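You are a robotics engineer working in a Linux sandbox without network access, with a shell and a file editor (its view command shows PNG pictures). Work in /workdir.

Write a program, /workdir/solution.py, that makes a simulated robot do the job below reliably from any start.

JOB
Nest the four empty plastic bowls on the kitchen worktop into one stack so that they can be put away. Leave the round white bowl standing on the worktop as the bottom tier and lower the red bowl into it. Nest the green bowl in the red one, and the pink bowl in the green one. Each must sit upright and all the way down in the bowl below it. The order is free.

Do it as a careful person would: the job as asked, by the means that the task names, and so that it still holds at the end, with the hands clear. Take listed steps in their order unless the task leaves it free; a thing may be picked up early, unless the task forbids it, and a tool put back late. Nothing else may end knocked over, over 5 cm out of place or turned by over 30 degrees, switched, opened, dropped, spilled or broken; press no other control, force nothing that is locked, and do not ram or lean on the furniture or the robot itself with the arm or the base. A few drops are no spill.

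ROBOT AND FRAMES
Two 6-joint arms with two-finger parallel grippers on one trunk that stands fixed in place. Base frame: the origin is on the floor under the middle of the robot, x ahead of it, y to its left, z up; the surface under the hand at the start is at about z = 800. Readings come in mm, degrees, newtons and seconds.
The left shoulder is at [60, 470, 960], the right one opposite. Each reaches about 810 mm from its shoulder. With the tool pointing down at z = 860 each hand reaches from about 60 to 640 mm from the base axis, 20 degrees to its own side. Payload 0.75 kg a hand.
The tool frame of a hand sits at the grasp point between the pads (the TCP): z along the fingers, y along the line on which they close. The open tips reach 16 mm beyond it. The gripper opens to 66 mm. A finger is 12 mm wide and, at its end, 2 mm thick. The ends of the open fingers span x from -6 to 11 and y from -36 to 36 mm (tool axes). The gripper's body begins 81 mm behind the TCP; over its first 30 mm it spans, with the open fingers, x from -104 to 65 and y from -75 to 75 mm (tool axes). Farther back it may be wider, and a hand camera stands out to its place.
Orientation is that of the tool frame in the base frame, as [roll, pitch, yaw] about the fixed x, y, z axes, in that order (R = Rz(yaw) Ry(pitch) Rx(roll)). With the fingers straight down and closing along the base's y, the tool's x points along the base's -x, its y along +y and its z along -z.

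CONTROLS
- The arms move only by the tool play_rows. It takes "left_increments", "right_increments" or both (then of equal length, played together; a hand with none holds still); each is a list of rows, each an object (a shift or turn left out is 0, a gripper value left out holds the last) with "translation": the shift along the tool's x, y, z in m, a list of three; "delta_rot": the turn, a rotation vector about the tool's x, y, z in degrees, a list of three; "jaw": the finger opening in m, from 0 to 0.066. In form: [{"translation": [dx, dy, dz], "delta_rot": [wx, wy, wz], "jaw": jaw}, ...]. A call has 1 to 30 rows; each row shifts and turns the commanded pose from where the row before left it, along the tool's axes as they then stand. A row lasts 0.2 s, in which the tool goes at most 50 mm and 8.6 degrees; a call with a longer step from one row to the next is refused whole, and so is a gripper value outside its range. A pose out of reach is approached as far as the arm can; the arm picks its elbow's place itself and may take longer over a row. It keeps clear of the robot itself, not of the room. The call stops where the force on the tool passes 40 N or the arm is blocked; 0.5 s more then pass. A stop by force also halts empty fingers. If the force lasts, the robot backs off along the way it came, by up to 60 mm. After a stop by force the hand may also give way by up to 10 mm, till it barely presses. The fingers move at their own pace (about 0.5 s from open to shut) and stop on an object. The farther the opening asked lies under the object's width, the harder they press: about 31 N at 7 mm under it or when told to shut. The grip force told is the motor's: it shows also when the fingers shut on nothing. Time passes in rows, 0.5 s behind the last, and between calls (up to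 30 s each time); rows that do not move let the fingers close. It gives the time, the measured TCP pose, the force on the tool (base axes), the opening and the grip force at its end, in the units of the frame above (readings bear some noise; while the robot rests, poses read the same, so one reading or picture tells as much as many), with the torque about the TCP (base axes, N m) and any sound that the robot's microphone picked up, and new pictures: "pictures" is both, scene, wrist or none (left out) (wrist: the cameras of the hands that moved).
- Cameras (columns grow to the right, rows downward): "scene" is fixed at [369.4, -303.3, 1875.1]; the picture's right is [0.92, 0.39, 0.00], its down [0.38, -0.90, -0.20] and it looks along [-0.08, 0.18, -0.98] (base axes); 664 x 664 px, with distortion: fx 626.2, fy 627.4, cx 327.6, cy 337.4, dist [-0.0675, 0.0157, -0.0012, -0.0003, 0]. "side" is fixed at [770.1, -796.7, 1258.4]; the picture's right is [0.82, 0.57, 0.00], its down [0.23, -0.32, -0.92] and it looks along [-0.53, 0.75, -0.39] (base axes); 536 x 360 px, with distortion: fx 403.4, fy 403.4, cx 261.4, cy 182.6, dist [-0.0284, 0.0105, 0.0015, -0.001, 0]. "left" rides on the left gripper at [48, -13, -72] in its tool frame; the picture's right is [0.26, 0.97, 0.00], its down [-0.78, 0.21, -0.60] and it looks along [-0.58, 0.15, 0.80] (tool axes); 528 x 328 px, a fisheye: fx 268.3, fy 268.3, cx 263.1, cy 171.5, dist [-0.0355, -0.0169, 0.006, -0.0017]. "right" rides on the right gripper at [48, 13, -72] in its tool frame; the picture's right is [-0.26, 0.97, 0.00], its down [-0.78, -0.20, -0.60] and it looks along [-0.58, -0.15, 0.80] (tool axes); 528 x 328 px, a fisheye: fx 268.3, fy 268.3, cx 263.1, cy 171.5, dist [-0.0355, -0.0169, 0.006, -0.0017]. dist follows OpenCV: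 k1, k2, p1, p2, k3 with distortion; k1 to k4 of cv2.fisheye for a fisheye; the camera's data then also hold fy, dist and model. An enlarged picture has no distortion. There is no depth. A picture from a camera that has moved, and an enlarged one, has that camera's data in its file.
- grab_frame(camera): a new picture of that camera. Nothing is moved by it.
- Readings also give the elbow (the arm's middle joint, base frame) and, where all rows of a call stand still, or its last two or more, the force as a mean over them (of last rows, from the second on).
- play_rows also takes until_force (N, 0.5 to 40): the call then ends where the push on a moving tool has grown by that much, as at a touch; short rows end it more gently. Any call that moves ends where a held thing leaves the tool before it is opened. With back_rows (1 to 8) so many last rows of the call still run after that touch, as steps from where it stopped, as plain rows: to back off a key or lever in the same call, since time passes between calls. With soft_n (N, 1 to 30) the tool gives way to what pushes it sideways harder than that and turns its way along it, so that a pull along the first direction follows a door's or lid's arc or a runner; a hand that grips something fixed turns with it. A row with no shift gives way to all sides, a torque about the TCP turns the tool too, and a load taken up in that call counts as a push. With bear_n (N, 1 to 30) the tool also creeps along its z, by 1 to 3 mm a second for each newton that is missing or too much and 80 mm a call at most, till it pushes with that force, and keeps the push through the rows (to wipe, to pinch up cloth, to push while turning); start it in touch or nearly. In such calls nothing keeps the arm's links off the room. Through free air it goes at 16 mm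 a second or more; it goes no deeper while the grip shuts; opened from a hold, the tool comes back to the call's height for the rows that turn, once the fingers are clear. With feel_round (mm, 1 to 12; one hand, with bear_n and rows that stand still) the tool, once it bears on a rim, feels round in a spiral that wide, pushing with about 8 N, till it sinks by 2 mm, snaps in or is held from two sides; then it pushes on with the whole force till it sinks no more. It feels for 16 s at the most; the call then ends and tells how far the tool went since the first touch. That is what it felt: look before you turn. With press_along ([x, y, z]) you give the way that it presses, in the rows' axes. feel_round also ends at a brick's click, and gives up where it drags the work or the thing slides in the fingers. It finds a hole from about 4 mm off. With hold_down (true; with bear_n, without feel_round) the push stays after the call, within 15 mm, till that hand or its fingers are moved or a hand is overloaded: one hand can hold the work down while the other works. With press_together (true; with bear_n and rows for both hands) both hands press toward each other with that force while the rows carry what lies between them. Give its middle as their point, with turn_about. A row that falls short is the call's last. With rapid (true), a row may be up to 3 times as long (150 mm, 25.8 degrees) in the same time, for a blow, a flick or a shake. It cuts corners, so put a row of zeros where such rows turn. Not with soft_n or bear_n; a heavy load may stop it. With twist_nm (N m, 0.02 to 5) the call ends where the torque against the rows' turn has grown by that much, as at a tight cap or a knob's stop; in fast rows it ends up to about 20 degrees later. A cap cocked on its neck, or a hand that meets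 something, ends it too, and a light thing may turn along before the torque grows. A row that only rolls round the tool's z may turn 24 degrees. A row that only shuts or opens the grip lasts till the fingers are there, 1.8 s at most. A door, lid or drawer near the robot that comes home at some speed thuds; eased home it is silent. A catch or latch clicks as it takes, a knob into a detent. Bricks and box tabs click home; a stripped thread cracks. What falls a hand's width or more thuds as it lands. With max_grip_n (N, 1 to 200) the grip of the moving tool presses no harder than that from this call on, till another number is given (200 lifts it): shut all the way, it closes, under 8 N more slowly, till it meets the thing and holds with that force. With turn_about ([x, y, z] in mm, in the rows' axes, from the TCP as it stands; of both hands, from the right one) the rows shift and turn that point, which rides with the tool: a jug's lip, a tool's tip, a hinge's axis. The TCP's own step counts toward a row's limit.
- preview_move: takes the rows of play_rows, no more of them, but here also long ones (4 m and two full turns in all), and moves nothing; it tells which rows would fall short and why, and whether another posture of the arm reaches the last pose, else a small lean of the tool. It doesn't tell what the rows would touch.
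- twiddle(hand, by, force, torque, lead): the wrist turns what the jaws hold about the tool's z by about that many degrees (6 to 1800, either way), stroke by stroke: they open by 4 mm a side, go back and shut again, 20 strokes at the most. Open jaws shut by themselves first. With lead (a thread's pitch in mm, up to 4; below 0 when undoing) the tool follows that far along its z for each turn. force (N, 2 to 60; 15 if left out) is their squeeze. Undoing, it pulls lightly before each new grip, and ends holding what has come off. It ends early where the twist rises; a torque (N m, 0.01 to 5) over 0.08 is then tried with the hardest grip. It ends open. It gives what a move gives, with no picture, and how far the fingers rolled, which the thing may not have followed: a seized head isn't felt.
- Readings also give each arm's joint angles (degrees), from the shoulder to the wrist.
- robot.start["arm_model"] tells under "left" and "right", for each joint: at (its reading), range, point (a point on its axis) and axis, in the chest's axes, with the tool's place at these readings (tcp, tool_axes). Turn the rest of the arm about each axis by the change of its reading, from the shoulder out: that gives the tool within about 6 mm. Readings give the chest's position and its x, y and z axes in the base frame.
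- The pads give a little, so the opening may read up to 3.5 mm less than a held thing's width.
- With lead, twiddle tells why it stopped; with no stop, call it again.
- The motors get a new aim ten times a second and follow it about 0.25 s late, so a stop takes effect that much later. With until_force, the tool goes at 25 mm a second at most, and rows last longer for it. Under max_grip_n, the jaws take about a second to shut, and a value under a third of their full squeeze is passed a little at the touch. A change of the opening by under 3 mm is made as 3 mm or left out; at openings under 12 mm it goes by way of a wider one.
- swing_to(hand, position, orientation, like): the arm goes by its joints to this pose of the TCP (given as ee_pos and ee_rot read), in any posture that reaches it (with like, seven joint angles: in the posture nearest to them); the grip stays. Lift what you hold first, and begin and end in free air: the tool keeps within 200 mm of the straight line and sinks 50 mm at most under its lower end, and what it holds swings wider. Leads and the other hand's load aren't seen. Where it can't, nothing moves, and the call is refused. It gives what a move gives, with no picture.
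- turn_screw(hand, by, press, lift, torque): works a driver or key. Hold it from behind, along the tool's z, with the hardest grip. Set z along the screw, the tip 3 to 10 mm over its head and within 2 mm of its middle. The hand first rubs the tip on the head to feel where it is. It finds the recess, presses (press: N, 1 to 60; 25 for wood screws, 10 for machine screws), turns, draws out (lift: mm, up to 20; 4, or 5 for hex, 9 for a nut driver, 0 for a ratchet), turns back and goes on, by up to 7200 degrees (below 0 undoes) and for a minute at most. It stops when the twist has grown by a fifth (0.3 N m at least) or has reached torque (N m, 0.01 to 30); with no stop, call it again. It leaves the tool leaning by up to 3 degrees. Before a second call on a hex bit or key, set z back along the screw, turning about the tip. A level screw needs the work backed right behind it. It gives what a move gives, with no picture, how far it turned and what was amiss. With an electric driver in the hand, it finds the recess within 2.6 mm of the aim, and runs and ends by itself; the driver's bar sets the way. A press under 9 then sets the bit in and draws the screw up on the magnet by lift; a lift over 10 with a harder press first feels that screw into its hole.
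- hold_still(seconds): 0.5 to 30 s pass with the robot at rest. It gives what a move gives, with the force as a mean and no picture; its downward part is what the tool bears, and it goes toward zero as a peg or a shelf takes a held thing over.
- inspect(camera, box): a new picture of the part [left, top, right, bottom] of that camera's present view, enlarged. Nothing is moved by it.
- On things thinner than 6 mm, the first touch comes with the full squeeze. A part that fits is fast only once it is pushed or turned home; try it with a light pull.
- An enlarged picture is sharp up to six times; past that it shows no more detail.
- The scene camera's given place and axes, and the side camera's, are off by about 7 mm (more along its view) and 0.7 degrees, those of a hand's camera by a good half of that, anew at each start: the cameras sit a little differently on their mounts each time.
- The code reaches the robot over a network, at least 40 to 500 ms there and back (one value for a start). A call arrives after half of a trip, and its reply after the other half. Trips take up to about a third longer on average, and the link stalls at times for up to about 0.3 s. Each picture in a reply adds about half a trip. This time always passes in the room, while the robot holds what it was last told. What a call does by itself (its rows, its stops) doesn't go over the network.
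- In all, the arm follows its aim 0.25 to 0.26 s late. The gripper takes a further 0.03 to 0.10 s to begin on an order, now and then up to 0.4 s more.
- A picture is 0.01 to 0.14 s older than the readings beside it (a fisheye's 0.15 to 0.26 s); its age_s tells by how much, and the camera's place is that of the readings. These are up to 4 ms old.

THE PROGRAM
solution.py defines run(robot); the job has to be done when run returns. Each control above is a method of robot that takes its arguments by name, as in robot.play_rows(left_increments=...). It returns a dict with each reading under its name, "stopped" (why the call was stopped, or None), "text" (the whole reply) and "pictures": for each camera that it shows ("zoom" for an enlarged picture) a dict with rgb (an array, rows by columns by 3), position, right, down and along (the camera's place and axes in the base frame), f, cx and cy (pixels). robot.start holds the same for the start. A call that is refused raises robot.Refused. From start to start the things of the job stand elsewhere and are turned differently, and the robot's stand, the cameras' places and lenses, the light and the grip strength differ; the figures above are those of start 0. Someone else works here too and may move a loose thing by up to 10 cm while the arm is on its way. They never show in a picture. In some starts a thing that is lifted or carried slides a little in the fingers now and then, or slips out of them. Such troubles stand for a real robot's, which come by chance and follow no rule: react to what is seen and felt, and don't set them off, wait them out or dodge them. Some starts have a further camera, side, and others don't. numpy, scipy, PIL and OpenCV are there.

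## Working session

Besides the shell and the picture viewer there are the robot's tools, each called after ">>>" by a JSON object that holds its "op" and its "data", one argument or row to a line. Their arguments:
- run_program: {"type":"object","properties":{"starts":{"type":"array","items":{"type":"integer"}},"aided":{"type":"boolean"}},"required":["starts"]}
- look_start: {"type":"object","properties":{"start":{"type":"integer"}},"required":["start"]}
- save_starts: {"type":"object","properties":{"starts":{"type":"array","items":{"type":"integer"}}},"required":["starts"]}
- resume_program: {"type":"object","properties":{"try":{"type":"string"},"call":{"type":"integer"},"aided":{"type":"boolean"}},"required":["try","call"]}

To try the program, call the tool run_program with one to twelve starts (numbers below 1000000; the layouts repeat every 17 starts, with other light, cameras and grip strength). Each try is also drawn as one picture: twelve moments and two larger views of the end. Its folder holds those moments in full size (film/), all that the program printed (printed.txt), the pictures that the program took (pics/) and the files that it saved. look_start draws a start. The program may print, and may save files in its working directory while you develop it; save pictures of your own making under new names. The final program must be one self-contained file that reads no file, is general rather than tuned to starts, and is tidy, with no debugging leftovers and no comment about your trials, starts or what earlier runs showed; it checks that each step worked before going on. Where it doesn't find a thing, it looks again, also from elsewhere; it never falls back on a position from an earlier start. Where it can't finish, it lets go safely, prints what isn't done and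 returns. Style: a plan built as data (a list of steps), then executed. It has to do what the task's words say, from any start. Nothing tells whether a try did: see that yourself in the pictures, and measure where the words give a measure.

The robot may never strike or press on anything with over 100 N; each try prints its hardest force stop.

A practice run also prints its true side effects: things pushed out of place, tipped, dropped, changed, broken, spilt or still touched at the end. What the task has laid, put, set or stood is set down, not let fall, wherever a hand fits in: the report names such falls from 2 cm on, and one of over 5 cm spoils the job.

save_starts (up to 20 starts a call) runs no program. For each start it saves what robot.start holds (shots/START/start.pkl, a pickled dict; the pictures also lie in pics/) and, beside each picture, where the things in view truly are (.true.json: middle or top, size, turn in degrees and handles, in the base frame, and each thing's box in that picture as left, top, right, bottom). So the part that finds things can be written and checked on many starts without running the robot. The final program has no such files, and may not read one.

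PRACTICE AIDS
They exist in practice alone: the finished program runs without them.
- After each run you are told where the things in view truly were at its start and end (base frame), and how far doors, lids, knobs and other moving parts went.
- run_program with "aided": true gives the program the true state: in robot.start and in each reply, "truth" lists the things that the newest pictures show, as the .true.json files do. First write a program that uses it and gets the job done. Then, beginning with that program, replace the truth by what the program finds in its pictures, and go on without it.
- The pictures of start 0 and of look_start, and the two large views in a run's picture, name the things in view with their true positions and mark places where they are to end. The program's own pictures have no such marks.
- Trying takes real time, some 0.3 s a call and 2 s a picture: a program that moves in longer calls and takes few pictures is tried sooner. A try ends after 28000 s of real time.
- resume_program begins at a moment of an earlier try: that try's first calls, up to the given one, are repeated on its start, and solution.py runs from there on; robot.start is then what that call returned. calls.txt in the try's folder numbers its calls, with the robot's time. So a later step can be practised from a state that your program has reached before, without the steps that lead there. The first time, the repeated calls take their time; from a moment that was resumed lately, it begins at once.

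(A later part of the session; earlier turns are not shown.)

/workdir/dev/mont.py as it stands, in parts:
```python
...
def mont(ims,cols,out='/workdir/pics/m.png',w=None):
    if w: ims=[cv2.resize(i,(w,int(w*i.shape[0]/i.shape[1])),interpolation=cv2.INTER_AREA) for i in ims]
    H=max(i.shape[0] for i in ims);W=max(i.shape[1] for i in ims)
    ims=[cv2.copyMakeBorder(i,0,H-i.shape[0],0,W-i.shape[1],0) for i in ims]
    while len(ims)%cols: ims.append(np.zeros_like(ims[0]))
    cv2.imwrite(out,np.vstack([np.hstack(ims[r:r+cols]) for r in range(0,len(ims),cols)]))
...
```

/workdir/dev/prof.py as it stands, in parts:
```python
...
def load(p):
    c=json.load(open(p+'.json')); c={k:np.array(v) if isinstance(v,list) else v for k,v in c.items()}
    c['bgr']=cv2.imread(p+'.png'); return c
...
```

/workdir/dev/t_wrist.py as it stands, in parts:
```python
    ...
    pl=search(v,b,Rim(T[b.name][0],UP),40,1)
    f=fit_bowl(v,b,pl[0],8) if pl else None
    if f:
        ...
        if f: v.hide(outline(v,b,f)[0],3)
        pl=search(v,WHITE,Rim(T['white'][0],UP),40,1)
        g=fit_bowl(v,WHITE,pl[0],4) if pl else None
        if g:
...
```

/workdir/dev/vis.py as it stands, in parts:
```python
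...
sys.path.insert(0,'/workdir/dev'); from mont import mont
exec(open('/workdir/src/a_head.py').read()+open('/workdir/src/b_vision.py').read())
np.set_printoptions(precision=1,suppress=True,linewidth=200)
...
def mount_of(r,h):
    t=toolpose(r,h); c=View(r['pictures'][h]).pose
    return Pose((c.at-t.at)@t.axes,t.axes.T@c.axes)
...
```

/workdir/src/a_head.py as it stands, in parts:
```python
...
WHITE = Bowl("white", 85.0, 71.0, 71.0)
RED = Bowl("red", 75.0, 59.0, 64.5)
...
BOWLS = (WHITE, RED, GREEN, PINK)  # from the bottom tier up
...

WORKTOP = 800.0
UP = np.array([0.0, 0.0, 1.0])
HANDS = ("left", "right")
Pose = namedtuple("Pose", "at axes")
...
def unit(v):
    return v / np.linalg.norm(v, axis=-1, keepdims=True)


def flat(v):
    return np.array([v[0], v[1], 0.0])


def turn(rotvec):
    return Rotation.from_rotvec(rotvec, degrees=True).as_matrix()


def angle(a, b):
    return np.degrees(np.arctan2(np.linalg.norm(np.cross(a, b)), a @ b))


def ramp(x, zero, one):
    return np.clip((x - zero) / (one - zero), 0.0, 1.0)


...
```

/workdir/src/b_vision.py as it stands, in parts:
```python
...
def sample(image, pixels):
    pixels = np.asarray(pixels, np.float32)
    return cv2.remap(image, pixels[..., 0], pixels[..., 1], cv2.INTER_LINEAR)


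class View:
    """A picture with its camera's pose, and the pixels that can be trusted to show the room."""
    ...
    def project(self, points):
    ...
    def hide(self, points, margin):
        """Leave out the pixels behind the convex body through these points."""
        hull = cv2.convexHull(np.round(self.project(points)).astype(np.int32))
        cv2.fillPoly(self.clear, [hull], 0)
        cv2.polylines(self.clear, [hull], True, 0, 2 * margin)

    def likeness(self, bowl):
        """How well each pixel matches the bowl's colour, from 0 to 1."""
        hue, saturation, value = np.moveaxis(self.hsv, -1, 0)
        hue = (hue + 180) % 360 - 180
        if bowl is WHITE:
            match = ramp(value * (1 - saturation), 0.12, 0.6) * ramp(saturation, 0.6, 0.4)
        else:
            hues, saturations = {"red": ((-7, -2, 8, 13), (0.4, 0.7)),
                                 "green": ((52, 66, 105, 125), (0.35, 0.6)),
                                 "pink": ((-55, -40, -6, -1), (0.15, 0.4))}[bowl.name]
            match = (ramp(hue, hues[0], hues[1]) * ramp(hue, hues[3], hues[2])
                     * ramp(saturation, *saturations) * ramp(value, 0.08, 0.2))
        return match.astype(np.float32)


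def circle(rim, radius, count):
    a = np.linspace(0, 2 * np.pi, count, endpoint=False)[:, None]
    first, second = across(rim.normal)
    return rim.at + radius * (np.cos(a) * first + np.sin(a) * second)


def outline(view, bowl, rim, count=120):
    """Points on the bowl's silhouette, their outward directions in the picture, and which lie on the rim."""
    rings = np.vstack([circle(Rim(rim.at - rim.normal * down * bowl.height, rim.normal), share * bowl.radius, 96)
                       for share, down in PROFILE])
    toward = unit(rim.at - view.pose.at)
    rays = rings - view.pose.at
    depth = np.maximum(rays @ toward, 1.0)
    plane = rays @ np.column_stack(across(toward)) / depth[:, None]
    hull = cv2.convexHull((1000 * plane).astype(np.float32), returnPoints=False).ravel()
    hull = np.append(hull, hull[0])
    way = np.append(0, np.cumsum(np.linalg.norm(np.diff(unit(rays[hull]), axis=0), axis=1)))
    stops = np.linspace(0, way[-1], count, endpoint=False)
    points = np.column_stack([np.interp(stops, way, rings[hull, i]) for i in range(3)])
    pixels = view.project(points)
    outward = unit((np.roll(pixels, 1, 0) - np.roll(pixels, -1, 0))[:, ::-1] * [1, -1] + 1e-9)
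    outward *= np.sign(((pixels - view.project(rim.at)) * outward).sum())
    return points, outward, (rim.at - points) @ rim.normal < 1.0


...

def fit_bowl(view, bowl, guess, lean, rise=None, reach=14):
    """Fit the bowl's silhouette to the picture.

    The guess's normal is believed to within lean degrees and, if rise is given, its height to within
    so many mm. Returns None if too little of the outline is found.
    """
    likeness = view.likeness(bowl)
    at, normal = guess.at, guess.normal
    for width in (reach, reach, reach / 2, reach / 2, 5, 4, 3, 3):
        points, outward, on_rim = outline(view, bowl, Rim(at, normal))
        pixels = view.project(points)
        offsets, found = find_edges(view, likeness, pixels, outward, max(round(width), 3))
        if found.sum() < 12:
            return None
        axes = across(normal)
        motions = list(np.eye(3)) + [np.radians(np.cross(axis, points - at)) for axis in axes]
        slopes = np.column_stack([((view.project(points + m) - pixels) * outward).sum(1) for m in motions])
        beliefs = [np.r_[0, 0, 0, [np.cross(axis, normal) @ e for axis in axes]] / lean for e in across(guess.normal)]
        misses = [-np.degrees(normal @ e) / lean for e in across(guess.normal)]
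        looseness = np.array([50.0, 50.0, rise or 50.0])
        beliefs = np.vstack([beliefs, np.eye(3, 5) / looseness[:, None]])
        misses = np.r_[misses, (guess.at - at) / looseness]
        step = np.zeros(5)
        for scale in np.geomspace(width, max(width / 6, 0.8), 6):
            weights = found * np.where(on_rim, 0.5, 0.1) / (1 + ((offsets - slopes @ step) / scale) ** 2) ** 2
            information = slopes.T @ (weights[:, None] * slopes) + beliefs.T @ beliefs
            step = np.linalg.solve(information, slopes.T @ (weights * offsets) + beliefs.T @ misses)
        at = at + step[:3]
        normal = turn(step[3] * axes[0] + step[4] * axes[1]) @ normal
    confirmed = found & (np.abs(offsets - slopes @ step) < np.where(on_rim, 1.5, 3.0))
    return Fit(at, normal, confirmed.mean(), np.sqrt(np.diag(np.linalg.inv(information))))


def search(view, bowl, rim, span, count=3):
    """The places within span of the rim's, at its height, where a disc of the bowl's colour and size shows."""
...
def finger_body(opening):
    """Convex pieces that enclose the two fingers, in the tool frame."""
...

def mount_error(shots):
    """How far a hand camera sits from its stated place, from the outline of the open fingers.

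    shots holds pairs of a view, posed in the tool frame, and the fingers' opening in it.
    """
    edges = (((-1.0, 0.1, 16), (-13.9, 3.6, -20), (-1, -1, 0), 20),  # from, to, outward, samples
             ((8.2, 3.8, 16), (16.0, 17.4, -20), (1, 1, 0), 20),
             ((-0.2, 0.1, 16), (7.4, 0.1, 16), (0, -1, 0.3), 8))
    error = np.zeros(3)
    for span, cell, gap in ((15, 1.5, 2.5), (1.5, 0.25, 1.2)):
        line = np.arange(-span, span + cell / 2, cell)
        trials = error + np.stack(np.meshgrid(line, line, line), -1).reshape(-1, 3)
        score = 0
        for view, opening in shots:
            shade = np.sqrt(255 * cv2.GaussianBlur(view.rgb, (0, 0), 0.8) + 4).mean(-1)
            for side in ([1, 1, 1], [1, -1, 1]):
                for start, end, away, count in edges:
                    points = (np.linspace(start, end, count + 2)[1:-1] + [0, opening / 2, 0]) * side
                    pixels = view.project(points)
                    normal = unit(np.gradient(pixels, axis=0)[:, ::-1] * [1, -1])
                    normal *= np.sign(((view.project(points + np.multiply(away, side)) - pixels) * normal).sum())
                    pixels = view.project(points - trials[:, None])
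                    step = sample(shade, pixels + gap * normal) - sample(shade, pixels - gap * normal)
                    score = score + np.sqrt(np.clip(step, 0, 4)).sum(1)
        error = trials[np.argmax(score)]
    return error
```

View /workdir/pics/m.png

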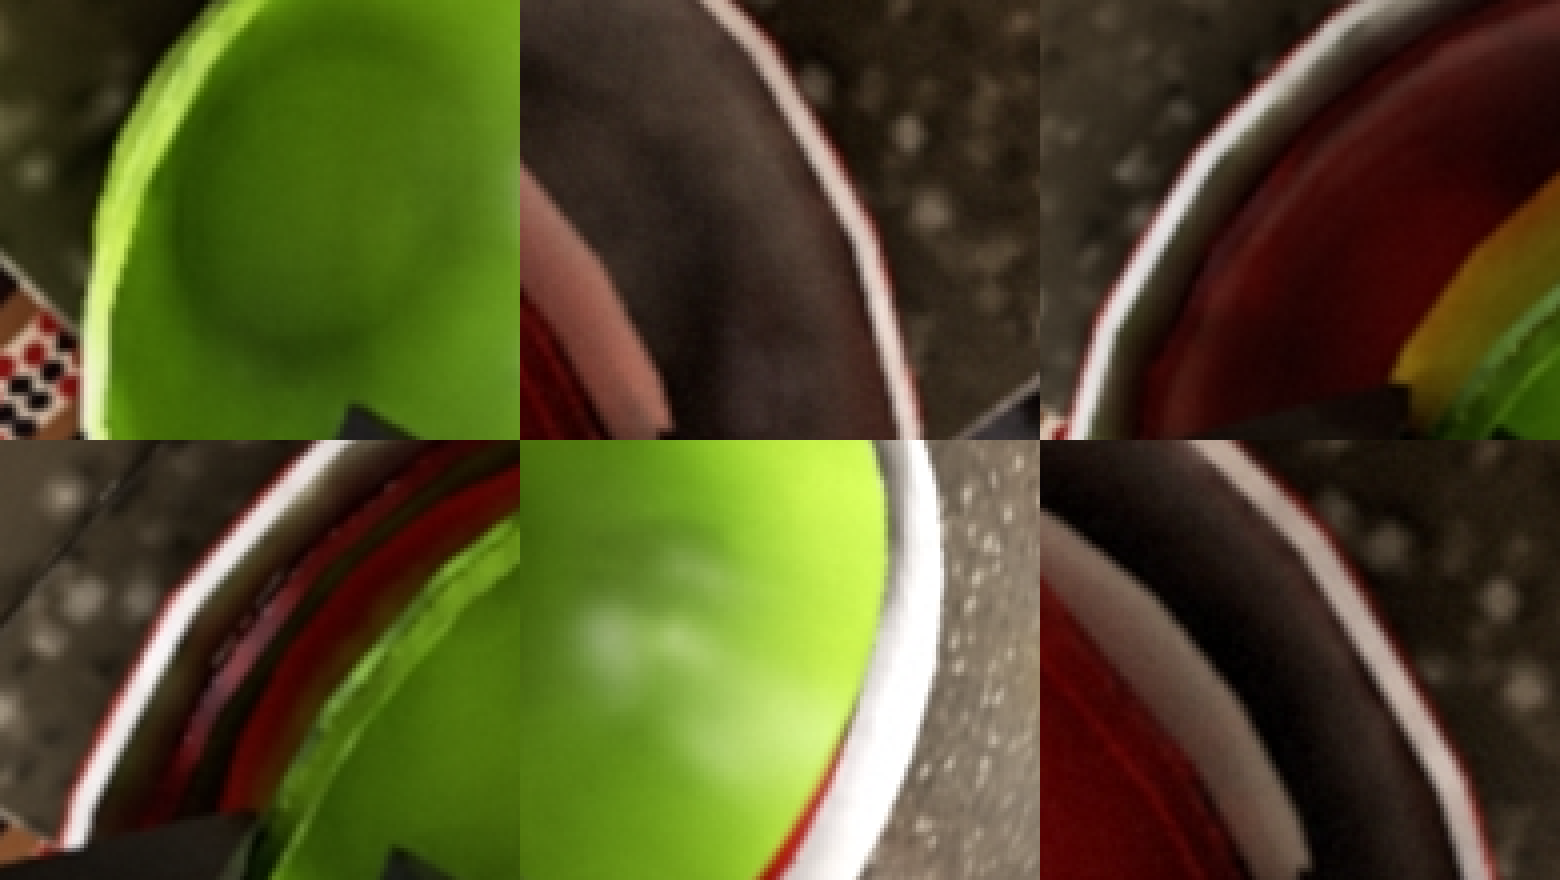

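```bash
cd /workdir; python3 - <<'EOF'
s=open('src/b_vision.py').read()
s=s.replace('''            match = (ramp(hue, hues[0], hues[1]) * ramp(hue, hues[3], hues[2])
                     * ramp(saturation, *saturations) * ramp(value, 0.08, 0.2))''','''            strength = np.maximum(ramp(saturation, *saturations) * ramp(value, 0.08, 0.25),
                                  ramp(saturation * value, 0.17, 0.35))
            match = ramp(hue, hues[0], hues[1]) * ramp(hue, hues[3], hues[2]) * strength''')
s=s.replace('''def fit_bowl(view, bowl, guess, lean, rise=None, reach=14):''','''def fit_bowl(view, bowl, guess, lean, rise=50.0, reach=14, pinch=None):''')
s=s.replace('''    The guess's normal is believed to within lean degrees and, if rise is given, its height to within
    so many mm. Returns None if too little of the outline is found.''','''    The guess's normal is believed to within lean degrees and its height to within rise mm. pinch is
    the pose of pads that hold the wall. Returns None if too little of the outline is found.''')
s=s.replace('[50.0, 50.0, rise or 50.0]','[50.0, 50.0, rise]')
s=s.replace('''        step = np.zeros(5)
''','''        if pinch:
            found &= on_rim
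            radii = [np.linalg.norm(pinch_point(pinch, moved) - moved.at)
                     for moved in (stepped(Rim(at, normal), axes, step) for step in np.eye(6, 5, -1))]
            beliefs = np.vstack([beliefs, np.subtract(radii[1:], radii[0])])
            misses = np.append(misses, PINCH_RADIUS * bowl.radius - radii[0])
        step = np.zeros(5)
''')
s=s.replace('''        at = at + step[:3]
        normal = turn(step[3] * axes[0] + step[4] * axes[1]) @ normal
''','''        at, normal = stepped(Rim(at, normal), axes, step)
''')
s=s.replace('''def fit_bowl(''','''def stepped(rim, axes, step):
    return Rim(rim.at + step[:3], turn(step[3] * axes[0] + step[4] * axes[1]) @ rim.normal)


def pinch_point(pads, rim):
    """Where the pads' centre line crosses the plane of the rim."""
    along = pads.axes[:, 2]
    return pads.at + along * ((rim.at - pads.at) @ rim.normal) / (along @ rim.normal)


def fit_bowl(''')
s=s.replace('''share * bowl.radius, 96)''','''share * bowl.radius - 0.4, 96)''')
s=s.replace('''            shade = np.sqrt(255 * cv2.GaussianBlur(view.rgb, (0, 0), 0.8) + 4).mean(-1)
''','''            shade = np.sqrt(255 * view.hsv[..., 2] + 4)
            foreign = np.maximum(ramp(view.hsv[..., 2], 0.3, 0.5), ramp(view.hsv[..., 1] * view.hsv[..., 2], 0.04, 0.1))
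            foreign = foreign.astype(np.float32)
''')
s=s.replace('''                    score = score + np.sqrt(np.clip(step, 0, 4)).sum(1)''','''                    inside = sample(foreign, pixels - (gap + 2) * normal)
                    score = score + (np.sqrt(np.clip(step, 0, 3)) * (1 - inside) - inside).sum(1)''')
open('src/b_vision.py','w').write(s)
s=open('src/a_head.py').read()
s=s.replace('''WORKTOP = 800.0''','''WALL_SLOPE = 21.5  # of the wall under the rim, from the vertical
PINCH_RADIUS = 0.925  # share of the rim's radius at which the pads meet

WORKTOP = 800.0''')
open('src/a_head.py','w').write(s)
s=open('dev/t_wrist.py').read()
s=s.replace("f=fit_bowl(v,b,pl[0],8) if pl else None","f=fit_bowl(v,b,pl[0],8,pinch=Pose(t.at+t.axes[:,0]*3,t.axes) if r[h+'_width']<5 else None) if pl else None")
s=s.replace("""        pl=search(v,WHITE,Rim(T['white'][0],UP),40,1)
        g=fit_bowl(v,WHITE,pl[0],4) if pl else None""","""        n=t.axes@(unit(np.array([np.tan(np.radians(4.1)),-np.tan(np.radians(21.2)),-1])) if h=='right' else unit(np.array([.03,np.tan(np.radians(26.5)),-1])))
        g=fit_bowl(v,WHITE,Rim(T['white'][0],n),1,reach=24)""")
open('dev/t_wrist.py','w').write(s)
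EOF
python3 dev/t_wrist.py
```

```text
left [-2.5  2.8 -2.2]
hi2 [-5.   5.8  5.8] [-0.3 -1.2 -0.2]
pre3 [-5.2  5.   5.8] [-0.4 -1.6 -0.4]
down [-4.2  5.  15.5] [-0.4 -1.5 -0.3]
right [-0.5  1.5 -1.8]
hi2 [-2.8 -1.5  3.5] [-0.6  0.9 -0.2]
pre3 [-1.  1.  0.] [-0.8  1.2 -0.6]
down [-2.5 -0.2  3. ] [-0.6  1.  -0.3]
hi2    red    0.87 err [ 2.  -2.3  5.5] n [-1.1 -5.1] true tilt 0 sp [0.4 0.4 0.7 0.4 0.4] tool [  2.1 -68.7 138.5] [  4.1 -21.2]
pre3   red    0.71 err [ 2.1 -9.4  4.2] n [-1.1 -4.8] true tilt 0 sp [0.3 0.5 0.5 0.4 0.4] tool [  8.8 -67.   67. ] [  4.2 -21. ]
down   red    0.67 err [  1.8 -12.1   0.2] n [-1.1 -4.5] true tilt 0 sp [0.2 0.6 0.4 0.3 0.4] tool [ 13.6 -71.2  19.5] [  4.  -19.6]
shut   red    0.35 err [ 4.4 -9.3  1. ] n [-7.2 -3.5] true tilt 4 sp [1.6 0.3 1.1 0.5 0.7] tool [  5.3 -66.8  15.7] [  0.9 -15.2]
lift   red    0.28 err [ 2.2 -4.6  2.8] n [ 1.1 -1. ] true tilt 5 sp [1.7 0.4 1.5 0.5 0.9] tool [  3.9 -64.   18.2] [  1.4 -22.1]
carry2 red    0.28 err [ 2.6 -2.9  4.3] n [ 0.1 -1.1] true tilt 4 sp [2.1 1.  2.3 1.2 0.8] tool [  3.8 -63.8  18. ] [  1.  -22.6]
carry2 white  0.21 err [0.1 2.2 2.9] n [ 0.8 -4.4] true tilt 0 sp [0.9 2.9 8.4 1.  1. ]
low    red    0.29 err [ 3.4 -4.7  4.6] n [-0.3 -1.7] true tilt 3 sp [1.6 0.9 1.6 0.9 0.6] tool [  3.8 -63.8  18.3] [  0.9 -22.5]
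low    white  0.17 err [ 3.6 -3.9  5. ] n [ 0.6 -5.1] true tilt 0 sp [ 0.8  4.4 10.7  1.   1. ]
low    red    0.28 err [ 7.6 -3.3  0.4] n [-4.5 -2.8] true tilt 3 sp [1.4 1.  1.3 0.5 0.9] tool [  4.6 -65.4  22.8] [ -1.5 -19.1]
low    white  0.20 err [ 1.8 -7.8  7.9] n [ 0.4 -5.2] true tilt 3 sp [1.2 0.8 2.  1.  1. ]
low    red    0.31 err [ 5.8 -5.5  2.9] n [-3.  -4.8] true tilt 3 sp [1.4 0.9 1.2 0.8 0.4] tool [  4.4 -65.2  17.3] [  0.8 -19.5]
low    white  0.20 err [ 0.8 -8.8  8.8] n [ 0.  -5.9] true tilt 4 sp [1.2 0.8 2.  1.  1. ]
open   red    0.48 err [  0.1 -11.6  -0.9] n [-13.9 -14.2] true tilt 20 sp [1.1 0.8 1.1 1.  0.4] tool [  2.1 -63.7  -3.2] [-0.4 -3.5]
out    red    0.32 err [-7.9 -7.2 19.6] n [7.8 5.8] true tilt 11 sp [1.5 0.9 2.2 0.7 1.1] tool [ -4.1 -45.9  27.7] [  1.7 -30.2]
out    white  0.41 err [ 2.1 -3.8  8.8] n [ 1.6 -4.1] true tilt 0 sp [0.8 0.6 1.3 0.7 0.4]
hi2    green  0.78 err [-0.5  9.3 -5.4] n [2.5 0.2] true tilt 0 sp [0.3 0.7 0.9 0.5 0.6] tool [  5.3  51.1 144.4] [ 1.9 25.1]
pre3   green  0.66 err [ 4.1  9.1 -5.5] n [2.4 0.2] true tilt 0 sp [0.3 0.6 0.5 0.4 0.5] tool [ 8.8 57.3 71.8] [ 2.1 24.6]
down   green  0.62 err [ 8.1  7.7 -8.4] n [2.4 0.1] true tilt 0 sp [0.3 0.6 0.3 0.4 0.4] tool [11.8 59.  27.6] [ 1.7 24.2]
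shut   green  0.29 err [ 2.7  7.7 -6.4] n [-7.4 -1.6] true tilt 9 sp [1.4 1.2 1.7 0.5 1.2] tool [-6.3 59.6 21.6] [-7. 20.]
lift   green  0.29 err [ 1.   5.3 -6. ] n [-5.9 -3.9] true tilt 9 sp [1.4 1.2 1.9 0.5 1.2] tool [-6.3 59.6 22.2] [-7. 20.]
carry2 green  0.28 err [ 0.3  7.9 -4.8] n [-7.4 -0.9] true tilt 10 sp [1.3 1.5 1.9 0.7 1.2] tool [-6.7 59.3 21.4] [-6.8 20.6]
carry2 white  0.25 err [ 0.1  9.  -7.5] n [ 2.5 -1.1] true tilt 0 sp [0.6 0.5 2.2 1.  1. ]
low    green  0.28 err [ 1.4  8.  -4.4] n [-7.  -1.1] true tilt 10 sp [1.3 1.5 2.  0.7 1.2] tool [-6.5 59.1 20.8] [-6.7 21. ]
low    white  0.22 err [ 4.5  8.2 -8.1] n [ 2.5 -1. ] true tilt 0 sp [0.8 0.8 2.4 1.  1. ]
low    green  0.28 err [ 1.2  7.9 -5.8] n [-7.8 -1. ] true tilt 10 sp [1.3 1.5 1.9 0.7 1.2] tool [-6.6 59.3 21.6] [-6.9 20.6]
low    white  0.24 err [ 4.3  9.2 -4.1] n [ 2.1 -1.3] true tilt 0 sp [1.6 1.4 3.1 0.8 1. ]
low    green  0.28 err [ 2.4  8.8 -5. ] n [-7.4 -0.9] true tilt 10 sp [1.3 1.5 1.8 0.7 1.2] tool [-6.5 59.2 21.4] [-6.8 20.7]
low    white  0.23 err [ 8.1  7.6 -8.8] n [ 2.4 -0.7] true tilt 2 sp [2.3 1.7 3.4 0.9 1. ]
open   green  0.35 err [ 2.   9.8 -4.9] n [-6.4  2.1] true tilt 9 sp [1.1 1.2 0.4 0.5 1. ] tool [-8.6 54.9 19.5] [-4.3 18.7]
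out    green  0.42 err [ 3.5  0.3 -0.1] n [  3.2 -10.9] true tilt 8 sp [0.7 0.8 1.2 1.  0.6] tool [-5.4 58.8 45.3] [-3.1 30.8]
out    white  0.36 err [3.  9.8 1.8] n [ 4.  -1.3] true tilt 0 sp [0.9 0.7 1.5 0.5 0.7]
```

```bash
cd /workdir; cat > dev/t_mount.py <<'EOF'
exec(open('/workdir/dev/vis.py').read())
log=pickle.load(open('runs/003_start0/log.pkl','rb')); s=pickle.load(open('shots/0/start.pkl','rb'))
edges = (((-1.0, 0.1, 16), (-13.9, 3.6, -20), (-1, -1, 0), 20), ((8.2, 3.8, 16), (16.0, 17.4, -20), (1, 1, 0), 20),((-0.2, 0.1, 16), (7.4, 0.1, 16), (0, -1, 0.3), 8))
ims=[]
h='left'
m=mount_of(s,h); e0=mount_error([(View(s['pictures'][h],m),66)])
for r in [s]+[r for tag,hh,r in log if hh==h and h in r['pictures'] and r[h+'_width']>35]:
    v=View(r['pictures'][h],m); w=r[h+'_width']; e=mount_error([(v,w)])
    im=cv2.resize((v.rgb**.5*255).astype(np.uint8)[:,:,::-1],None,fx=2,fy=2)
    for ee,col in((e0,(0,255,255)),(e,(0,0,255))):
        for side in ([1,1,1],[1,-1,1]):
            for a,b,_,n in edges:
                for q in v.project((np.linspace(a,b,n)+[0,w/2,0])*side-ee): cv2.circle(im,tuple(np.round(q*2+.5).astype(int)),1,col,-1)
    ims.append(im[120:600,100:900])
mont(ims,2)
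EOF
python3 dev/t_mount.py
```

```text
(no output)
```

View /workdir/pics/m.png

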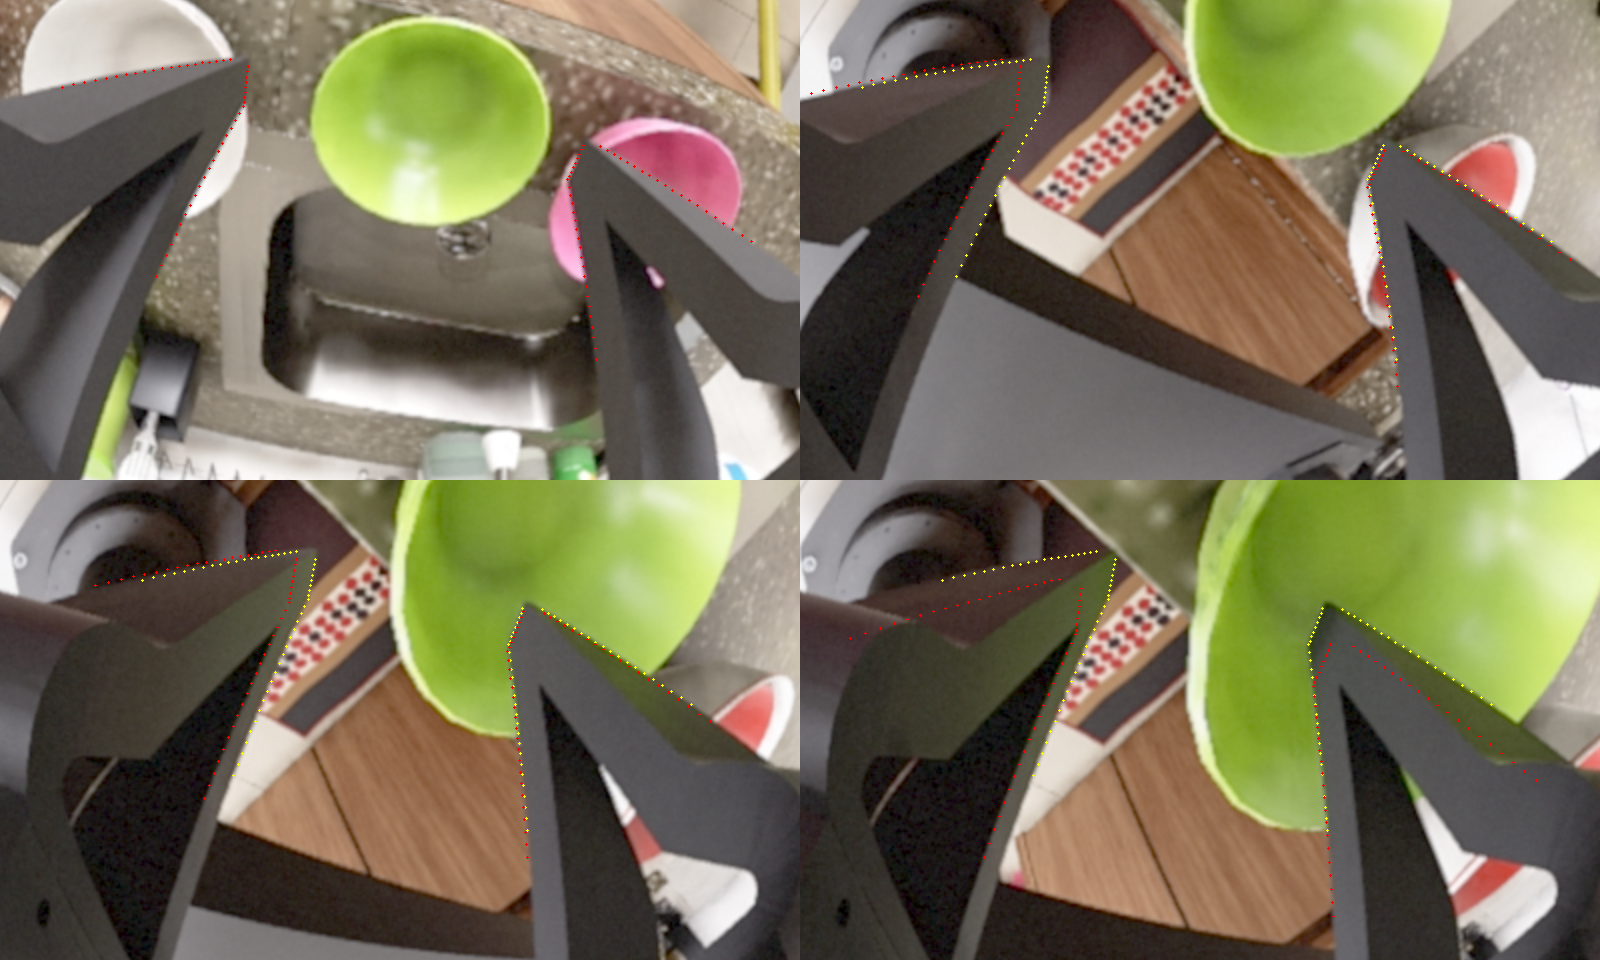

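```bash
cd /workdir; python3 - <<'EOF'
s=open('src/b_vision.py').read()
a=s.index('def mount_error')
s=s[:a]+'''def mount_error(view, opening):
    """How far a hand camera sits from its stated place, from the outline of the open fingers.

    The view is posed in the tool frame.
    """
    edges = (((-1.0, 0.1, 16), (-13.9, 3.6, -20), (-1, -1, 0), 20),  # from, to, outward, samples
             ((8.2, 3.8, 16), (16.0, 17.4, -20), (1, 1, 0), 20),
             ((-0.2, 0.1, 16), (7.4, 0.1, 16), (0, -1, 0.3), 8))
    shade = np.sqrt(255 * view.hsv[..., 2] + 4)
    error = np.zeros(3)
    for span, cell, gap in ((15, 1.0, 2.0), (1.0, 0.25, 1.2)):
        line = np.arange(-span, span + cell / 2, cell)
        trials = error + np.stack(np.meshgrid(line, line, line), -1).reshape(-1, 3)
        score = 0
        for side in ([1, 1, 1], [1, -1, 1]):
            for start, end, away, count in edges:
                points = (np.linspace(start, end, count + 2)[1:-1] + [0, opening / 2, 0]) * side
                pixels = view.project(points)
                normal = unit(np.gradient(pixels, axis=0)[:, ::-1] * [1, -1])
                normal *= np.sign(((view.project(points + np.multiply(away, side)) - pixels) * normal).sum())
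                pixels = view.project(points - trials[:, None])
                step = sample(shade, pixels + gap * normal) - sample(shade, pixels - gap * normal)
                score = score + np.clip(step, 0, 4).sum(1)
        error = trials[np.argmax(score)]
    return error


'''
open('src/b_vision.py','w').write(s)
EOF
cat > src/c_hand.py <<'EOF'
# ---------------------------------------------------------------- moving

OPEN = 66.0
WRIST_SPARE = 12.0  # the wrist stays this far inside the arm's full stretch
PADS_X = 3.0  # the pads' centre line in the tool frame
TIP = 16.0


class Setback(Exception):
    """A step did not go as planned; the job is looked at afresh."""


class Hand:
    """One arm with its gripper and camera. Its poses are the readings, corrected by what the camera has seen."""

    def __init__(self, robot, side):
        self.robot, self.side = robot, side
        self.reading = start = robot.start
        joints = np.array(start["arm_model"][side]["point"])
        self.shoulder = start["chest position"] + joints[1] @ np.array(start["chest axes"])
        self.stretch = np.linalg.norm(joints[3] - joints[1]) + np.linalg.norm(joints[5] - joints[3])
        self.length = np.linalg.norm(start["arm_model"][side]["tcp"] - joints[5])
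        self.inward = 1.0 if side == "left" else -1.0  # the side of the tool's y that the camera sees best
        self.skew = np.eye(3)  # the true tool axes in the read ones
        self.bias = np.zeros(3)  # a place as this hand reads it, less the same as the overhead camera does
        self.levelled = False
        tool, camera = self.pose, View(start["pictures"][side]).pose
        self.stated_mount = self.mount = Pose((camera.at - tool.at) @ tool.axes, tool.axes.T @ camera.axes)
        self.backdrop = start["pictures"][side]["rgb"] if self.opening > OPEN - 1 else 0

    @property
    def pose(self):
        axes = Rotation.from_euler("xyz", self.reading[self.side + "_ee_rot"], degrees=True).as_matrix()
        return Pose(np.array(self.reading[self.side + "_ee_pos"], float), axes @ self.skew)

    @property
    def opening(self):
        return self.reading[self.side + "_width"]

    def heading(self, point):
        """The turn about the vertical that points the base's x from the shoulder toward the point."""
        x, y, _ = point - self.shoulder
        return turn(UP * np.degrees(np.arctan2(y, x)))

    def distance(self, point):
        return np.linalg.norm(flat(point - self.shoulder))

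    def within_reach(self, pose, pivot):
        """The pose, leant outward about the pivot as far as the arm needs to get there."""
        axis = -self.heading(pivot)[:, 1]
        for lean in range(25):
            leant = turn(axis * lean)
            trial = Pose(pivot + leant @ (pose.at - pivot), leant @ pose.axes)
            wrist = trial.at - self.length * (trial.axes @ self.skew.T)[:, 2]
            if np.linalg.norm(wrist - self.shoulder) < self.stretch - WRIST_SPARE:
                break
        return trial

    def pinch_pose(self, bowl, at, depth):
        """The pose that has the fingertips this deep on the bowl's wall, at the side nearest the shoulder."""
        outward = self.heading(at)[:, 0]
        slope = np.radians(WALL_SLOPE)
        z = outward * np.sin(slope) - UP * np.cos(slope)
        y = (outward * np.cos(slope) + UP * np.sin(slope)) * self.inward
        x = np.cross(y, z)
        return Pose(at - outward * PINCH_RADIUS * bowl.radius + z * (depth - TIP) - x * PADS_X,
                    np.column_stack([x, y, z]))

    def play(self, rows, **options):
        for first in range(0, len(rows), 30):
            self.reading = self.robot.play_rows(**{self.side + "_increments": rows[first:first + 30]}, **options)
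            if self.reading["stopped"]:
                raise Setback(f"the {self.side} hand was stopped: {self.reading['stopped']}")

    def rows_through(self, poses):
        """The rows that lead the tool from where it is through these poses."""
        rows, last = [], self.pose
        for pose in poses:
            before, after = last.axes @ self.skew.T, pose.axes @ self.skew.T
            rows.append({"translation": ((pose.at - last.at) @ before / 1000).tolist(),
                         "delta_rot": Rotation.from_matrix(before.T @ after).as_rotvec(degrees=True).tolist()})
            last = pose
        return rows

    def path(self, start, goal, pace, arc=False):
        """Poses from start to goal, at most pace mm apart and slower at both ends; an arc goes round the shoulder."""
        lean = self.heading(start.at).T @ start.axes
        swing = Rotation.from_matrix(lean.T @ self.heading(goal.at).T @ goal.axes).as_rotvec(degrees=True)
        count = int(1.25 * max(np.linalg.norm(goal.at - start.at) / pace, np.linalg.norm(swing) / 5)) + 1
        while True:
            even = np.linspace(0, 1, count + 1)
            poses = []
            for share in even - 0.5 * np.sin(2 * np.pi * even) / (2 * np.pi):
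                at = start.at + share * (goal.at - start.at)
                if arc:
                    wanted = self.distance(start.at) + share * (self.distance(goal.at) - self.distance(start.at))
                    at = at + self.heading(at)[:, 0] * (wanted - self.distance(at))
                poses.append(Pose(at, self.heading(at) @ lean @ turn(swing * share)))
            if all(np.linalg.norm(b.at - a.at) < 48 and Rotation.from_matrix(a.axes.T @ b.axes).magnitude() < 0.14
                   for a, b in zip(poses, poses[1:])):
                return poses[1:]
            count += 1 + count // 8

    def move(self, *goals, pace=30.0, arc=False, jaw=None, within=None):
        """Go through the poses; with within, make up for the joints' give until the last is that near."""
        poses = [self.pose]
        for goal in goals:
            poses += self.path(poses[-1], goal, pace, arc)
        rows = self.rows_through(poses[1:]) + [{}]
        if jaw is not None:
            rows[0]["jaw"] = jaw / 1000
        self.play(rows)
        for _ in range(3 if within else 0):
            if np.linalg.norm(goals[-1].at - self.pose.at) < within:
                break
            self.play(self.rows_through(self.path(self.pose, goals[-1], 8.0)) + [{}])

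    def set_jaw(self, opening):
        self.play([{"jaw": opening / 1000}])

    def park(self):
        """Draw the hand back over the robot's own deck, out of the overhead camera's way."""
        at = self.shoulder + turn(UP * -55 * self.inward) @ [330.0, 0.0, 70.0]
        self.move(self.pinch_pose(RED, at, TIP), arc=True, jaw=OPEN)

    def look(self):
        """A view from the hand's camera, with the fingers left out."""
        picture = self.robot.grab_frame(camera=self.side)["pictures"][self.side]
        if not self.levelled and self.opening > OPEN - 1:
            # The brightest of several pictures shows the dark fingers against a light ground.
            self.backdrop = np.maximum(self.backdrop, picture["rgb"])
            error = mount_error(View(dict(picture, rgb=self.backdrop), self.stated_mount), self.opening)
            self.mount = Pose(self.stated_mount.at + error, self.stated_mount.axes)
        self.picture = picture
        return self.view()

    def view(self):
        tool = self.pose
        view = View(self.picture, Pose(tool.at + tool.axes @ self.mount.at, tool.axes @ self.mount.axes))
        for piece in finger_body(self.opening):
            view.hide(tool.at + piece @ tool.axes.T, 3)
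        return view

    def level_by(self, fit):
        """Take this upright bowl's normal for the true vertical. Returns the bowl's place as corrected by that."""
        tool = self.pose
        axis = np.cross(fit.normal, UP)
        correction = turn(axis / max(np.linalg.norm(axis), 1e-9) * angle(fit.normal, UP))
        self.skew = self.skew @ tool.axes.T @ correction @ tool.axes
        self.levelled = True
        return tool.at + correction @ (fit.at - tool.at)


EOF
cat > src/d_job.py <<'EOF'
# ---------------------------------------------------------------- the job

GRIP_DEPTH = 18.0
RELEASE_GAP = 8.0
REACH = 715.0

Step = namedtuple("Step", "hand bowl spot")  # no spot: into the stack


def backed(pose, distance):
    return Pose(pose.at - distance * pose.axes[:, 2], pose.axes)


def raised(pose, height):
    return Pose(pose.at + height * UP, pose.axes)


def best_fit(view, bowl, expected, span, lean, rise=50.0, reach=14):
    fits = [fit_bowl(view, bowl, rim, lean, rise, reach) for rim in search(view, bowl, Rim(expected, UP), span)]
    return max(filter(None, fits), key=lambda fit: fit.share, default=None)


class Job:
    def __init__(self, robot):
        self.robot = robot
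        self.hands = {side: Hand(robot, side) for side in HANDS}
        self.stack = [WHITE]
        self.places = {}
        self.front = None

    def overhead(self):
        return View(self.robot.grab_frame(camera="scene")["pictures"]["scene"])

    def survey(self):
        view = self.overhead()
        for bowl in BOWLS:
            if bowl is WHITE or bowl not in self.stack:
                fit = best_fit(view, bowl, np.array([450, 0, WORKTOP + bowl.height]), 650, 1, 2, 6)
                if not fit or fit.share < 0.5:
                    raise Setback(f"the {bowl.name} bowl is not in sight")
                self.places[bowl] = fit.at
        if self.front is None:
            self.front = min(at[0] for at in self.places.values())
        trace('survey', {b.name: p for b, p in self.places.items()})

    def plan(self):
        steps = []
        stack = self.places[WHITE]
        for bowl in BOWLS[len(self.stack):]:
            at = self.places[bowl]
            hand = min(self.hands.values(), key=lambda h: max(h.distance(at), h.distance(stack)))
            if max(hand.distance(at), hand.distance(stack)) > REACH:
                first, hand = (min(self.hands.values(), key=lambda h: h.distance(p)) for p in (at, stack))
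                others = [WHITE] + list(BOWLS[BOWLS.index(bowl) + 1:])
                spots = [np.array([self.front, y, at[2]]) for y in np.linspace(at[1], stack[1], 100)]
                spots = [s for s in spots if all(np.linalg.norm(flat(s - self.places[o])) > bowl.radius + o.radius + 18 for o in others)]
                steps.append(Step(first, bowl, min(spots, key=lambda s: max(first.distance(s), hand.distance(s)))))
            steps.append(Step(hand, bowl, None))
        return steps

    def sight(self, hand, bowl, expected, span):
        fit = best_fit(hand.look(), bowl, expected, span, 3 if hand.levelled else 6)
        trace('sight', bowl, fit, hand=hand)
        if not fit or fit.share < 0.35:
            raise Setback(f"the {hand.side} hand does not see the {bowl.name} bowl")
        return hand.level_by(fit)

    def pick(self, hand, bowl):
        at = self.places[bowl] + hand.bias
        pose = hand.pinch_pose(bowl, at, GRIP_DEPTH)
        hand.move(hand.within_reach(backed(pose, 110), pose.at), arc=True, jaw=OPEN)
        at = self.sight(hand, bowl, at, 140)
        hand.bias = at - self.places[bowl]
        for gap, jaw in ((45, 40), (0, 40)):
            pose = hand.pinch_pose(bowl, at, GRIP_DEPTH)
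            hand.move(hand.within_reach(backed(pose, gap), pose.at), pace=15, jaw=jaw, within=3)
            at = self.sight(hand, bowl, at, 40)
        pose = hand.pinch_pose(bowl, at, GRIP_DEPTH)
        trace('before shut', (pose.at - hand.pose.at) @ pose.axes)
        if np.linalg.norm(pose.at - hand.pose.at) > 3:
            hand.move(hand.within_reach(pose, pose.at), pace=8, within=2)
        hand.set_jaw(0)
        tool = hand.pose
        grip = Rim((at - pose.at) @ pose.axes, UP @ pose.axes)
        hand.move(backed(tool, 40), pace=15)
        return self.in_hand(hand, bowl, grip, hand.look())

    def in_hand(self, hand, bowl, grip, view):
        tool = hand.pose
        pads = Pose(tool.at + PADS_X * tool.axes[:, 0], tool.axes)
        fits = []
        for twist in (0, -14, 14):
            axes = tool.axes @ turn([0, 0, twist])
            fits.append(fit_bowl(view, bowl, Rim(tool.at + axes @ grip.at, axes @ grip.normal), 10, reach=20, pinch=pads))
        fit = max(filter(None, fits), key=lambda f: f.share, default=None)
        trace('held', bowl, fit, hand=hand, depth=fit and TIP - (pinch_point(pads, fit) - pads.at) @ tool.axes[:, 2])
        if not fit or fit.share < 0.15:
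            raise Setback(f"the {bowl.name} bowl is not in the hand")
        return Rim((fit.at - tool.at) @ tool.axes, fit.normal @ tool.axes)

    def carrying(self, hand, grip, at):
        """The tool pose that holds the bowl level at this place."""
        wall = unit(np.array([0, hand.inward, 0]) - grip.normal * grip.normal[1] * hand.inward)
        outward = hand.heading(at)[:, 0]
        axes = (np.column_stack([outward, np.cross(UP, outward), UP])
                @ np.array([wall, np.cross(grip.normal, wall), grip.normal]))
        return hand.within_reach(Pose(at - axes @ grip.at, axes), at)

    def place(self, hand, bowl, grip, spot):
        clear = WORKTOP + hand.bias[2] + max(b.seat for b in self.stack + [WHITE]) + bowl.height + 18
        tool = hand.pose
        here = tool.at + tool.axes @ grip.at
        base = (self.places[WHITE] if spot is None else spot) + hand.bias
        if spot is None:
            hand.move(self.carrying(hand, grip, flat(here) + clear * UP), pace=20, within=8)
            hand.move(self.carrying(hand, grip, flat(base) + clear * UP), pace=25, within=5)
            for gap in (35, RELEASE_GAP, None):
                view = hand.look()
                grip = self.in_hand(hand, bowl, grip, view)
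                tool = hand.pose
                held = Rim(tool.at + tool.axes @ grip.at, tool.axes @ grip.normal)
                view.hide(outline(view, bowl, held)[0], 3)
                fit = fit_bowl(view, WHITE, Rim(base, UP), 0.7, 4, reach=30 if gap == 35 else 14)
                trace('base', WHITE, fit, hand=hand, held=(bowl, held))
                if not fit or fit.share < 0.1:
                    raise Setback("the stack is not under the hand")
                base = fit.at
                if gap is not None:
                    hand.move(self.carrying(hand, grip, base + UP * (bowl.seat - WHITE.height + gap)), pace=10, within=2.5)
        else:
            hand.move(self.carrying(hand, grip, base + UP * 25), pace=25, within=5)
            hand.move(self.carrying(hand, grip, base + UP * 3), pace=8, within=2)
        trace('release')
        hand.set_jaw(9)
        trace('opened')
        tool = hand.pose
        rows = hand.rows_through([raised(backed(tool, s * 0.3), s * 0.7) for s in (12, 24, 36, 48, 64)])
        rows[1]["jaw"], rows[2]["jaw"], rows[3]["jaw"] = 0.013, 0.020, 0.04
        hand.play(rows)
        trace('out', hand.pose.at - tool.at)
        hand.move(hand.within_reach(backed(tool, 110), tool.at), jaw=OPEN)
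        view = hand.look()
        for b in (bowl, WHITE):
            trace('after', b, best_fit(view, b, base, 40, 5), hand=hand)

    def do(self, step):
        grip = self.pick(step.hand, step.bowl)
        self.place(step.hand, step.bowl, grip, step.spot)
        if step.spot is None:
            self.stack.append(step.bowl)
        step.hand.park()

    def run(self):
        for hand in self.hands.values():
            hand.park()
            hand.look()
        self.survey()
        for step in self.plan():
            trace('STEP', step.hand.side, step.bowl.name, step.spot)
            self.do(step)
            self.survey()


def run(robot):
    Job(robot).run()
EOF
cat > dev/tail.py <<'EOF'


# ---- development only
import pickle, traceback
np.set_printoptions(precision=1, suppress=True, linewidth=220)
_BY = {150: 'red', 170: 'white', 140: 'green', 144: 'pink'}
_H = {b.name: b.height for b in BOWLS}
_S = {'truth': {}, 'log': [], 'n': 0, 'clock': 0}
class _Spy:
    def __init__(s, r): s.r = r; s.start = r.start; s.Refused = r.Refused; _see(r.start)
    def __getattr__(s, name):
        def call(**kw):
            r = getattr(s.r, name)(**kw); _S['n'] += 1; _see(r)
            if r.get('stopped'): print('   STOPPED', _S['n'], r['stopped'])
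            for k in r:
                if 'sound' in k or 'heard' in k or 'short' in k: print('   NOTE', _S['n'], k, r[k])
            return r
        return call
def _see(r):
    _S['clock'] = r.get('clock', _S['clock'])
    for t in r.get('truth', []):
        if 'bowl' in t['name'] and int(t.get('size', [0])[0]) in _BY:
            n = _BY[int(t['size'][0])]
            _S['truth'][n] = (np.array(t['centre']) + UP * (_H[n] / 2 - .25), t['tilt'], t['yaw'])
def trace(tag, *a, hand=None, **kw):
    T = dict(_S['truth']); out = f"[{_S['n']:3d} {_S['clock']:5.1f}] {tag:8s}"
    if hand is not None and len(a) > 1 and isinstance(a[0], Bowl):
        b, f = a[:2]
        out += f" {hand.side[0]} {b.name:5s}"
        if f is None: out += ' None'
        else:
            t = hand.pose
            out += f" sh {f.share:.2f} at {f.at} n {np.degrees(f.normal[:2])}"
            if b.name in T: out += f" err {f.at - T[b.name][0]} tilt {T[b.name][1]}"
            if 'depth' in kw: out += f" depth {kw['depth']:.1f} tool {(f.at - t.at) @ t.axes} {np.degrees(f.normal @ t.axes)[:2]} w {hand.opening}"
            if 'held' in kw:
                hb, hr = kw['held']; out += f" rel {hr.at - f.at}"
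                if hb.name in T and b.name in T: out += f" true {T[hb.name][0] - T[b.name][0]}"
        ok, enc = cv2.imencode('.png', hand.picture['rgb'])
        _S['log'].append(dict(tag=tag, n=_S['n'], side=hand.side, bowl=b.name, fit=f and tuple(f), tool=tuple(hand.pose), mount=tuple(hand.mount), stated=tuple(hand.stated_mount),
                              skew=hand.skew, opening=hand.opening, picture=dict(hand.picture, rgb=enc), truth=T, q=hand.reading[hand.side + '_joint angles'],
                              held=kw.get('held') and (kw['held'][0].name, tuple(kw['held'][1]))))
    else:
        out += ' ' + ' '.join(str(x) for x in a)
        if tag in ('release', 'opened', 'out', 'survey') and T:
            if tag != 'survey' and _S.get('robot'): _S['robot'].grab_frame(camera='scene') if _S.get('peek') else 0
            T = _S['truth']
            out += ' | ' + ' '.join(f"{k[0]}{v[0].round().astype(int)}t{v[1]}y{v[2]:.0f}" for k, v in T.items())
    print(out)
_run = run
def run(robot):
    _S['robot'] = spy = _Spy(robot)
    try:
        _run(spy)
    except Exception:
        traceback.print_exc(); print(traceback.format_exc())
    finally:
        pickle.dump(_S['log'], open('log.pkl', 'wb'))
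EOF
cat > dev/build.sh <<'EOF'
#!/bin/bash
cd /workdir; cat src/a_head.py src/b_vision.py src/c_hand.py src/d_job.py dev/tail.py > solution.py; python3 -m py_compile solution.py
EOF
chmod +x dev/build.sh; dev/build.sh
```

```text
(no output)
```

>>> {"op": "run_program", "data": {
  "starts": [0],
  "aided": true
}}

```text
start 0: the program ran to its end; ended at 125 s after 92 calls; force stops 0; side effects: none; picture: runs/006_start0/film.png
truly, at the start (base frame, mm): soup bowl middle [414.0, -336.0, 830.0], turned -141.0 degrees; soup bowl middle [405.0, -100.0, 836.0], turned -90.0 degrees; dessert bowl middle [383.0, 89.0, 828.0], turned -85.0 degrees; coconut bowl middle [400.0, 250.0, 831.0], turned -90.0 degrees
truly, at the end (base frame, mm): soup bowl middle [362.0, -122.0, 835.0], turned -114.0 degrees; soup bowl middle [362.0, -122.0, 836.0], turned -95.0 degrees; dessert bowl middle [362.0, -122.0, 837.0], turned -116.0 degrees; coconut bowl middle [362.0, -122.0, 849.0], turned -116.0 degrees
1  96.2] before shut [ 0.6  3.3 -0.2]
[ 77 102.5] held     l pink  sh 0.26 at [391.1 267.6 887.9] n [ 1.4 -0. ] err [ 3.1  5.6 -3.4] tilt 1 depth 19.7 tool [ 5.3 62.  20.6] [ 0.8 20.9] w 2.0
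[ 82 111.5] held     l pink  sh 0.25 at [ 374.4 -134.9  946.9] n [ 0.  -0.7] err [ 2.4  8.1 -1.4] tilt 1 depth 20.6 tool [ 5.  61.7 20.3] [ 0.6 21.4] w 2.0
[ 82 111.5] base     l white sh 0.16 at [ 379.2 -134.4  867.3] n [ 0. -0.] err [ 2.2  7.6 -4. ] tilt 0 rel [-4.7 -0.5 79.6] true [-5. -1. 77.]
[ 84 113.7] held     l pink  sh 0.25 at [ 377.7 -134.8  907.4] n [ 0.  -0.2] err [3.7 7.2 0.2] tilt 1 depth 19.7 tool [ 5.3 61.9 20.9] [ 0.7 21.1] w 2.0
[ 84 113.7] base     l white sh 0.14 at [ 380.3 -134.6  867.5] n [ 0. -0.] err [ 3.3  7.4 -3.7] tilt 0 rel [-2.6 -0.2 39.9] true [-3.  0. 36.]
[ 86 115.7] held     l pink  sh 0.25 at [ 380.  -135.   883.8] n [-0.3  0.4] err [ 4.   8.  -1.5] tilt 1 depth 19.3 tool [ 5.5 61.9 21.1] [ 0.6 21. ] w 2.0
[ 86 115.7] base     l white sh 0.15 at [ 381.4 -135.2  867.8] n [ 0. -0.] err [ 4.4  6.8 -3.5] tilt 0 rel [-1.4  0.1 16. ] true [-1. -1. 14.]
[ 86 115.7] release   | r[ 377 -143  864]t1y-109 w[ 377 -142  871]t0y-90 g[ 377 -143  865]t1y-112 p[ 376 -143  885]t1y-117
[ 87 117.0] opened    | r[ 376 -143  864]t1y-110 w[ 376 -142  871]t0y-91 g[ 375 -142  866]t2y-112 p[ 376 -142  883]t1y-116
[ 88 118.7] out      [-6.  11.5 29.4] | r[ 362 -122  864]t1y-114 w[ 362 -122  871]t0y-95 g[ 362 -123  866]t1y-116 p[ 361 -119  883]t8y-117
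[ 90 120.3] after    l pink  sh 0.71 at [ 364.2 -113.1  876.4] n [1.  2.4] err [ 2.2  8.9 -2.9] tilt 1
[ 90 120.3] after    l white sh 0.65 at [ 360.7 -117.4  858.7] n [0.8 4.2] err [ -1.3   4.6 -12.5] tilt 0
Traceback (most recent call last):
  File "solution.py", line 646, in run
    _run(spy)
    ~~~~^^^^^
  File "solution.py", line 592, in run
    Job(robot).run()
    ~~~~~~~~~~~~~~^^
  File "solution.py", line 588, in run
    self.survey()
    ~~~~~~~~~~~^^
  File "solution.py", line 467, in survey
    raise Setback(f"the {bowl.name} bowl is not in sight")
<run_path>.Setback: the white bowl is not in sight
Traceback (most recent call last):
  File "solution.py", line 646, in run
    _run(spy)
    ~~~~^^^^^
  File "solution.py", line 592, in run
    Job(robot).run()
    ~~~~~~~~~~~~~~^^
  File "solution.py", line 588, in run
    self.survey()
    ~~~~~~~~~~~^^
  File "solution.py", line 467, in survey
    raise Setback(f"the {bowl.name} bowl is not in sight")
<run_path>.Setback: the white bowl is not in sight
```

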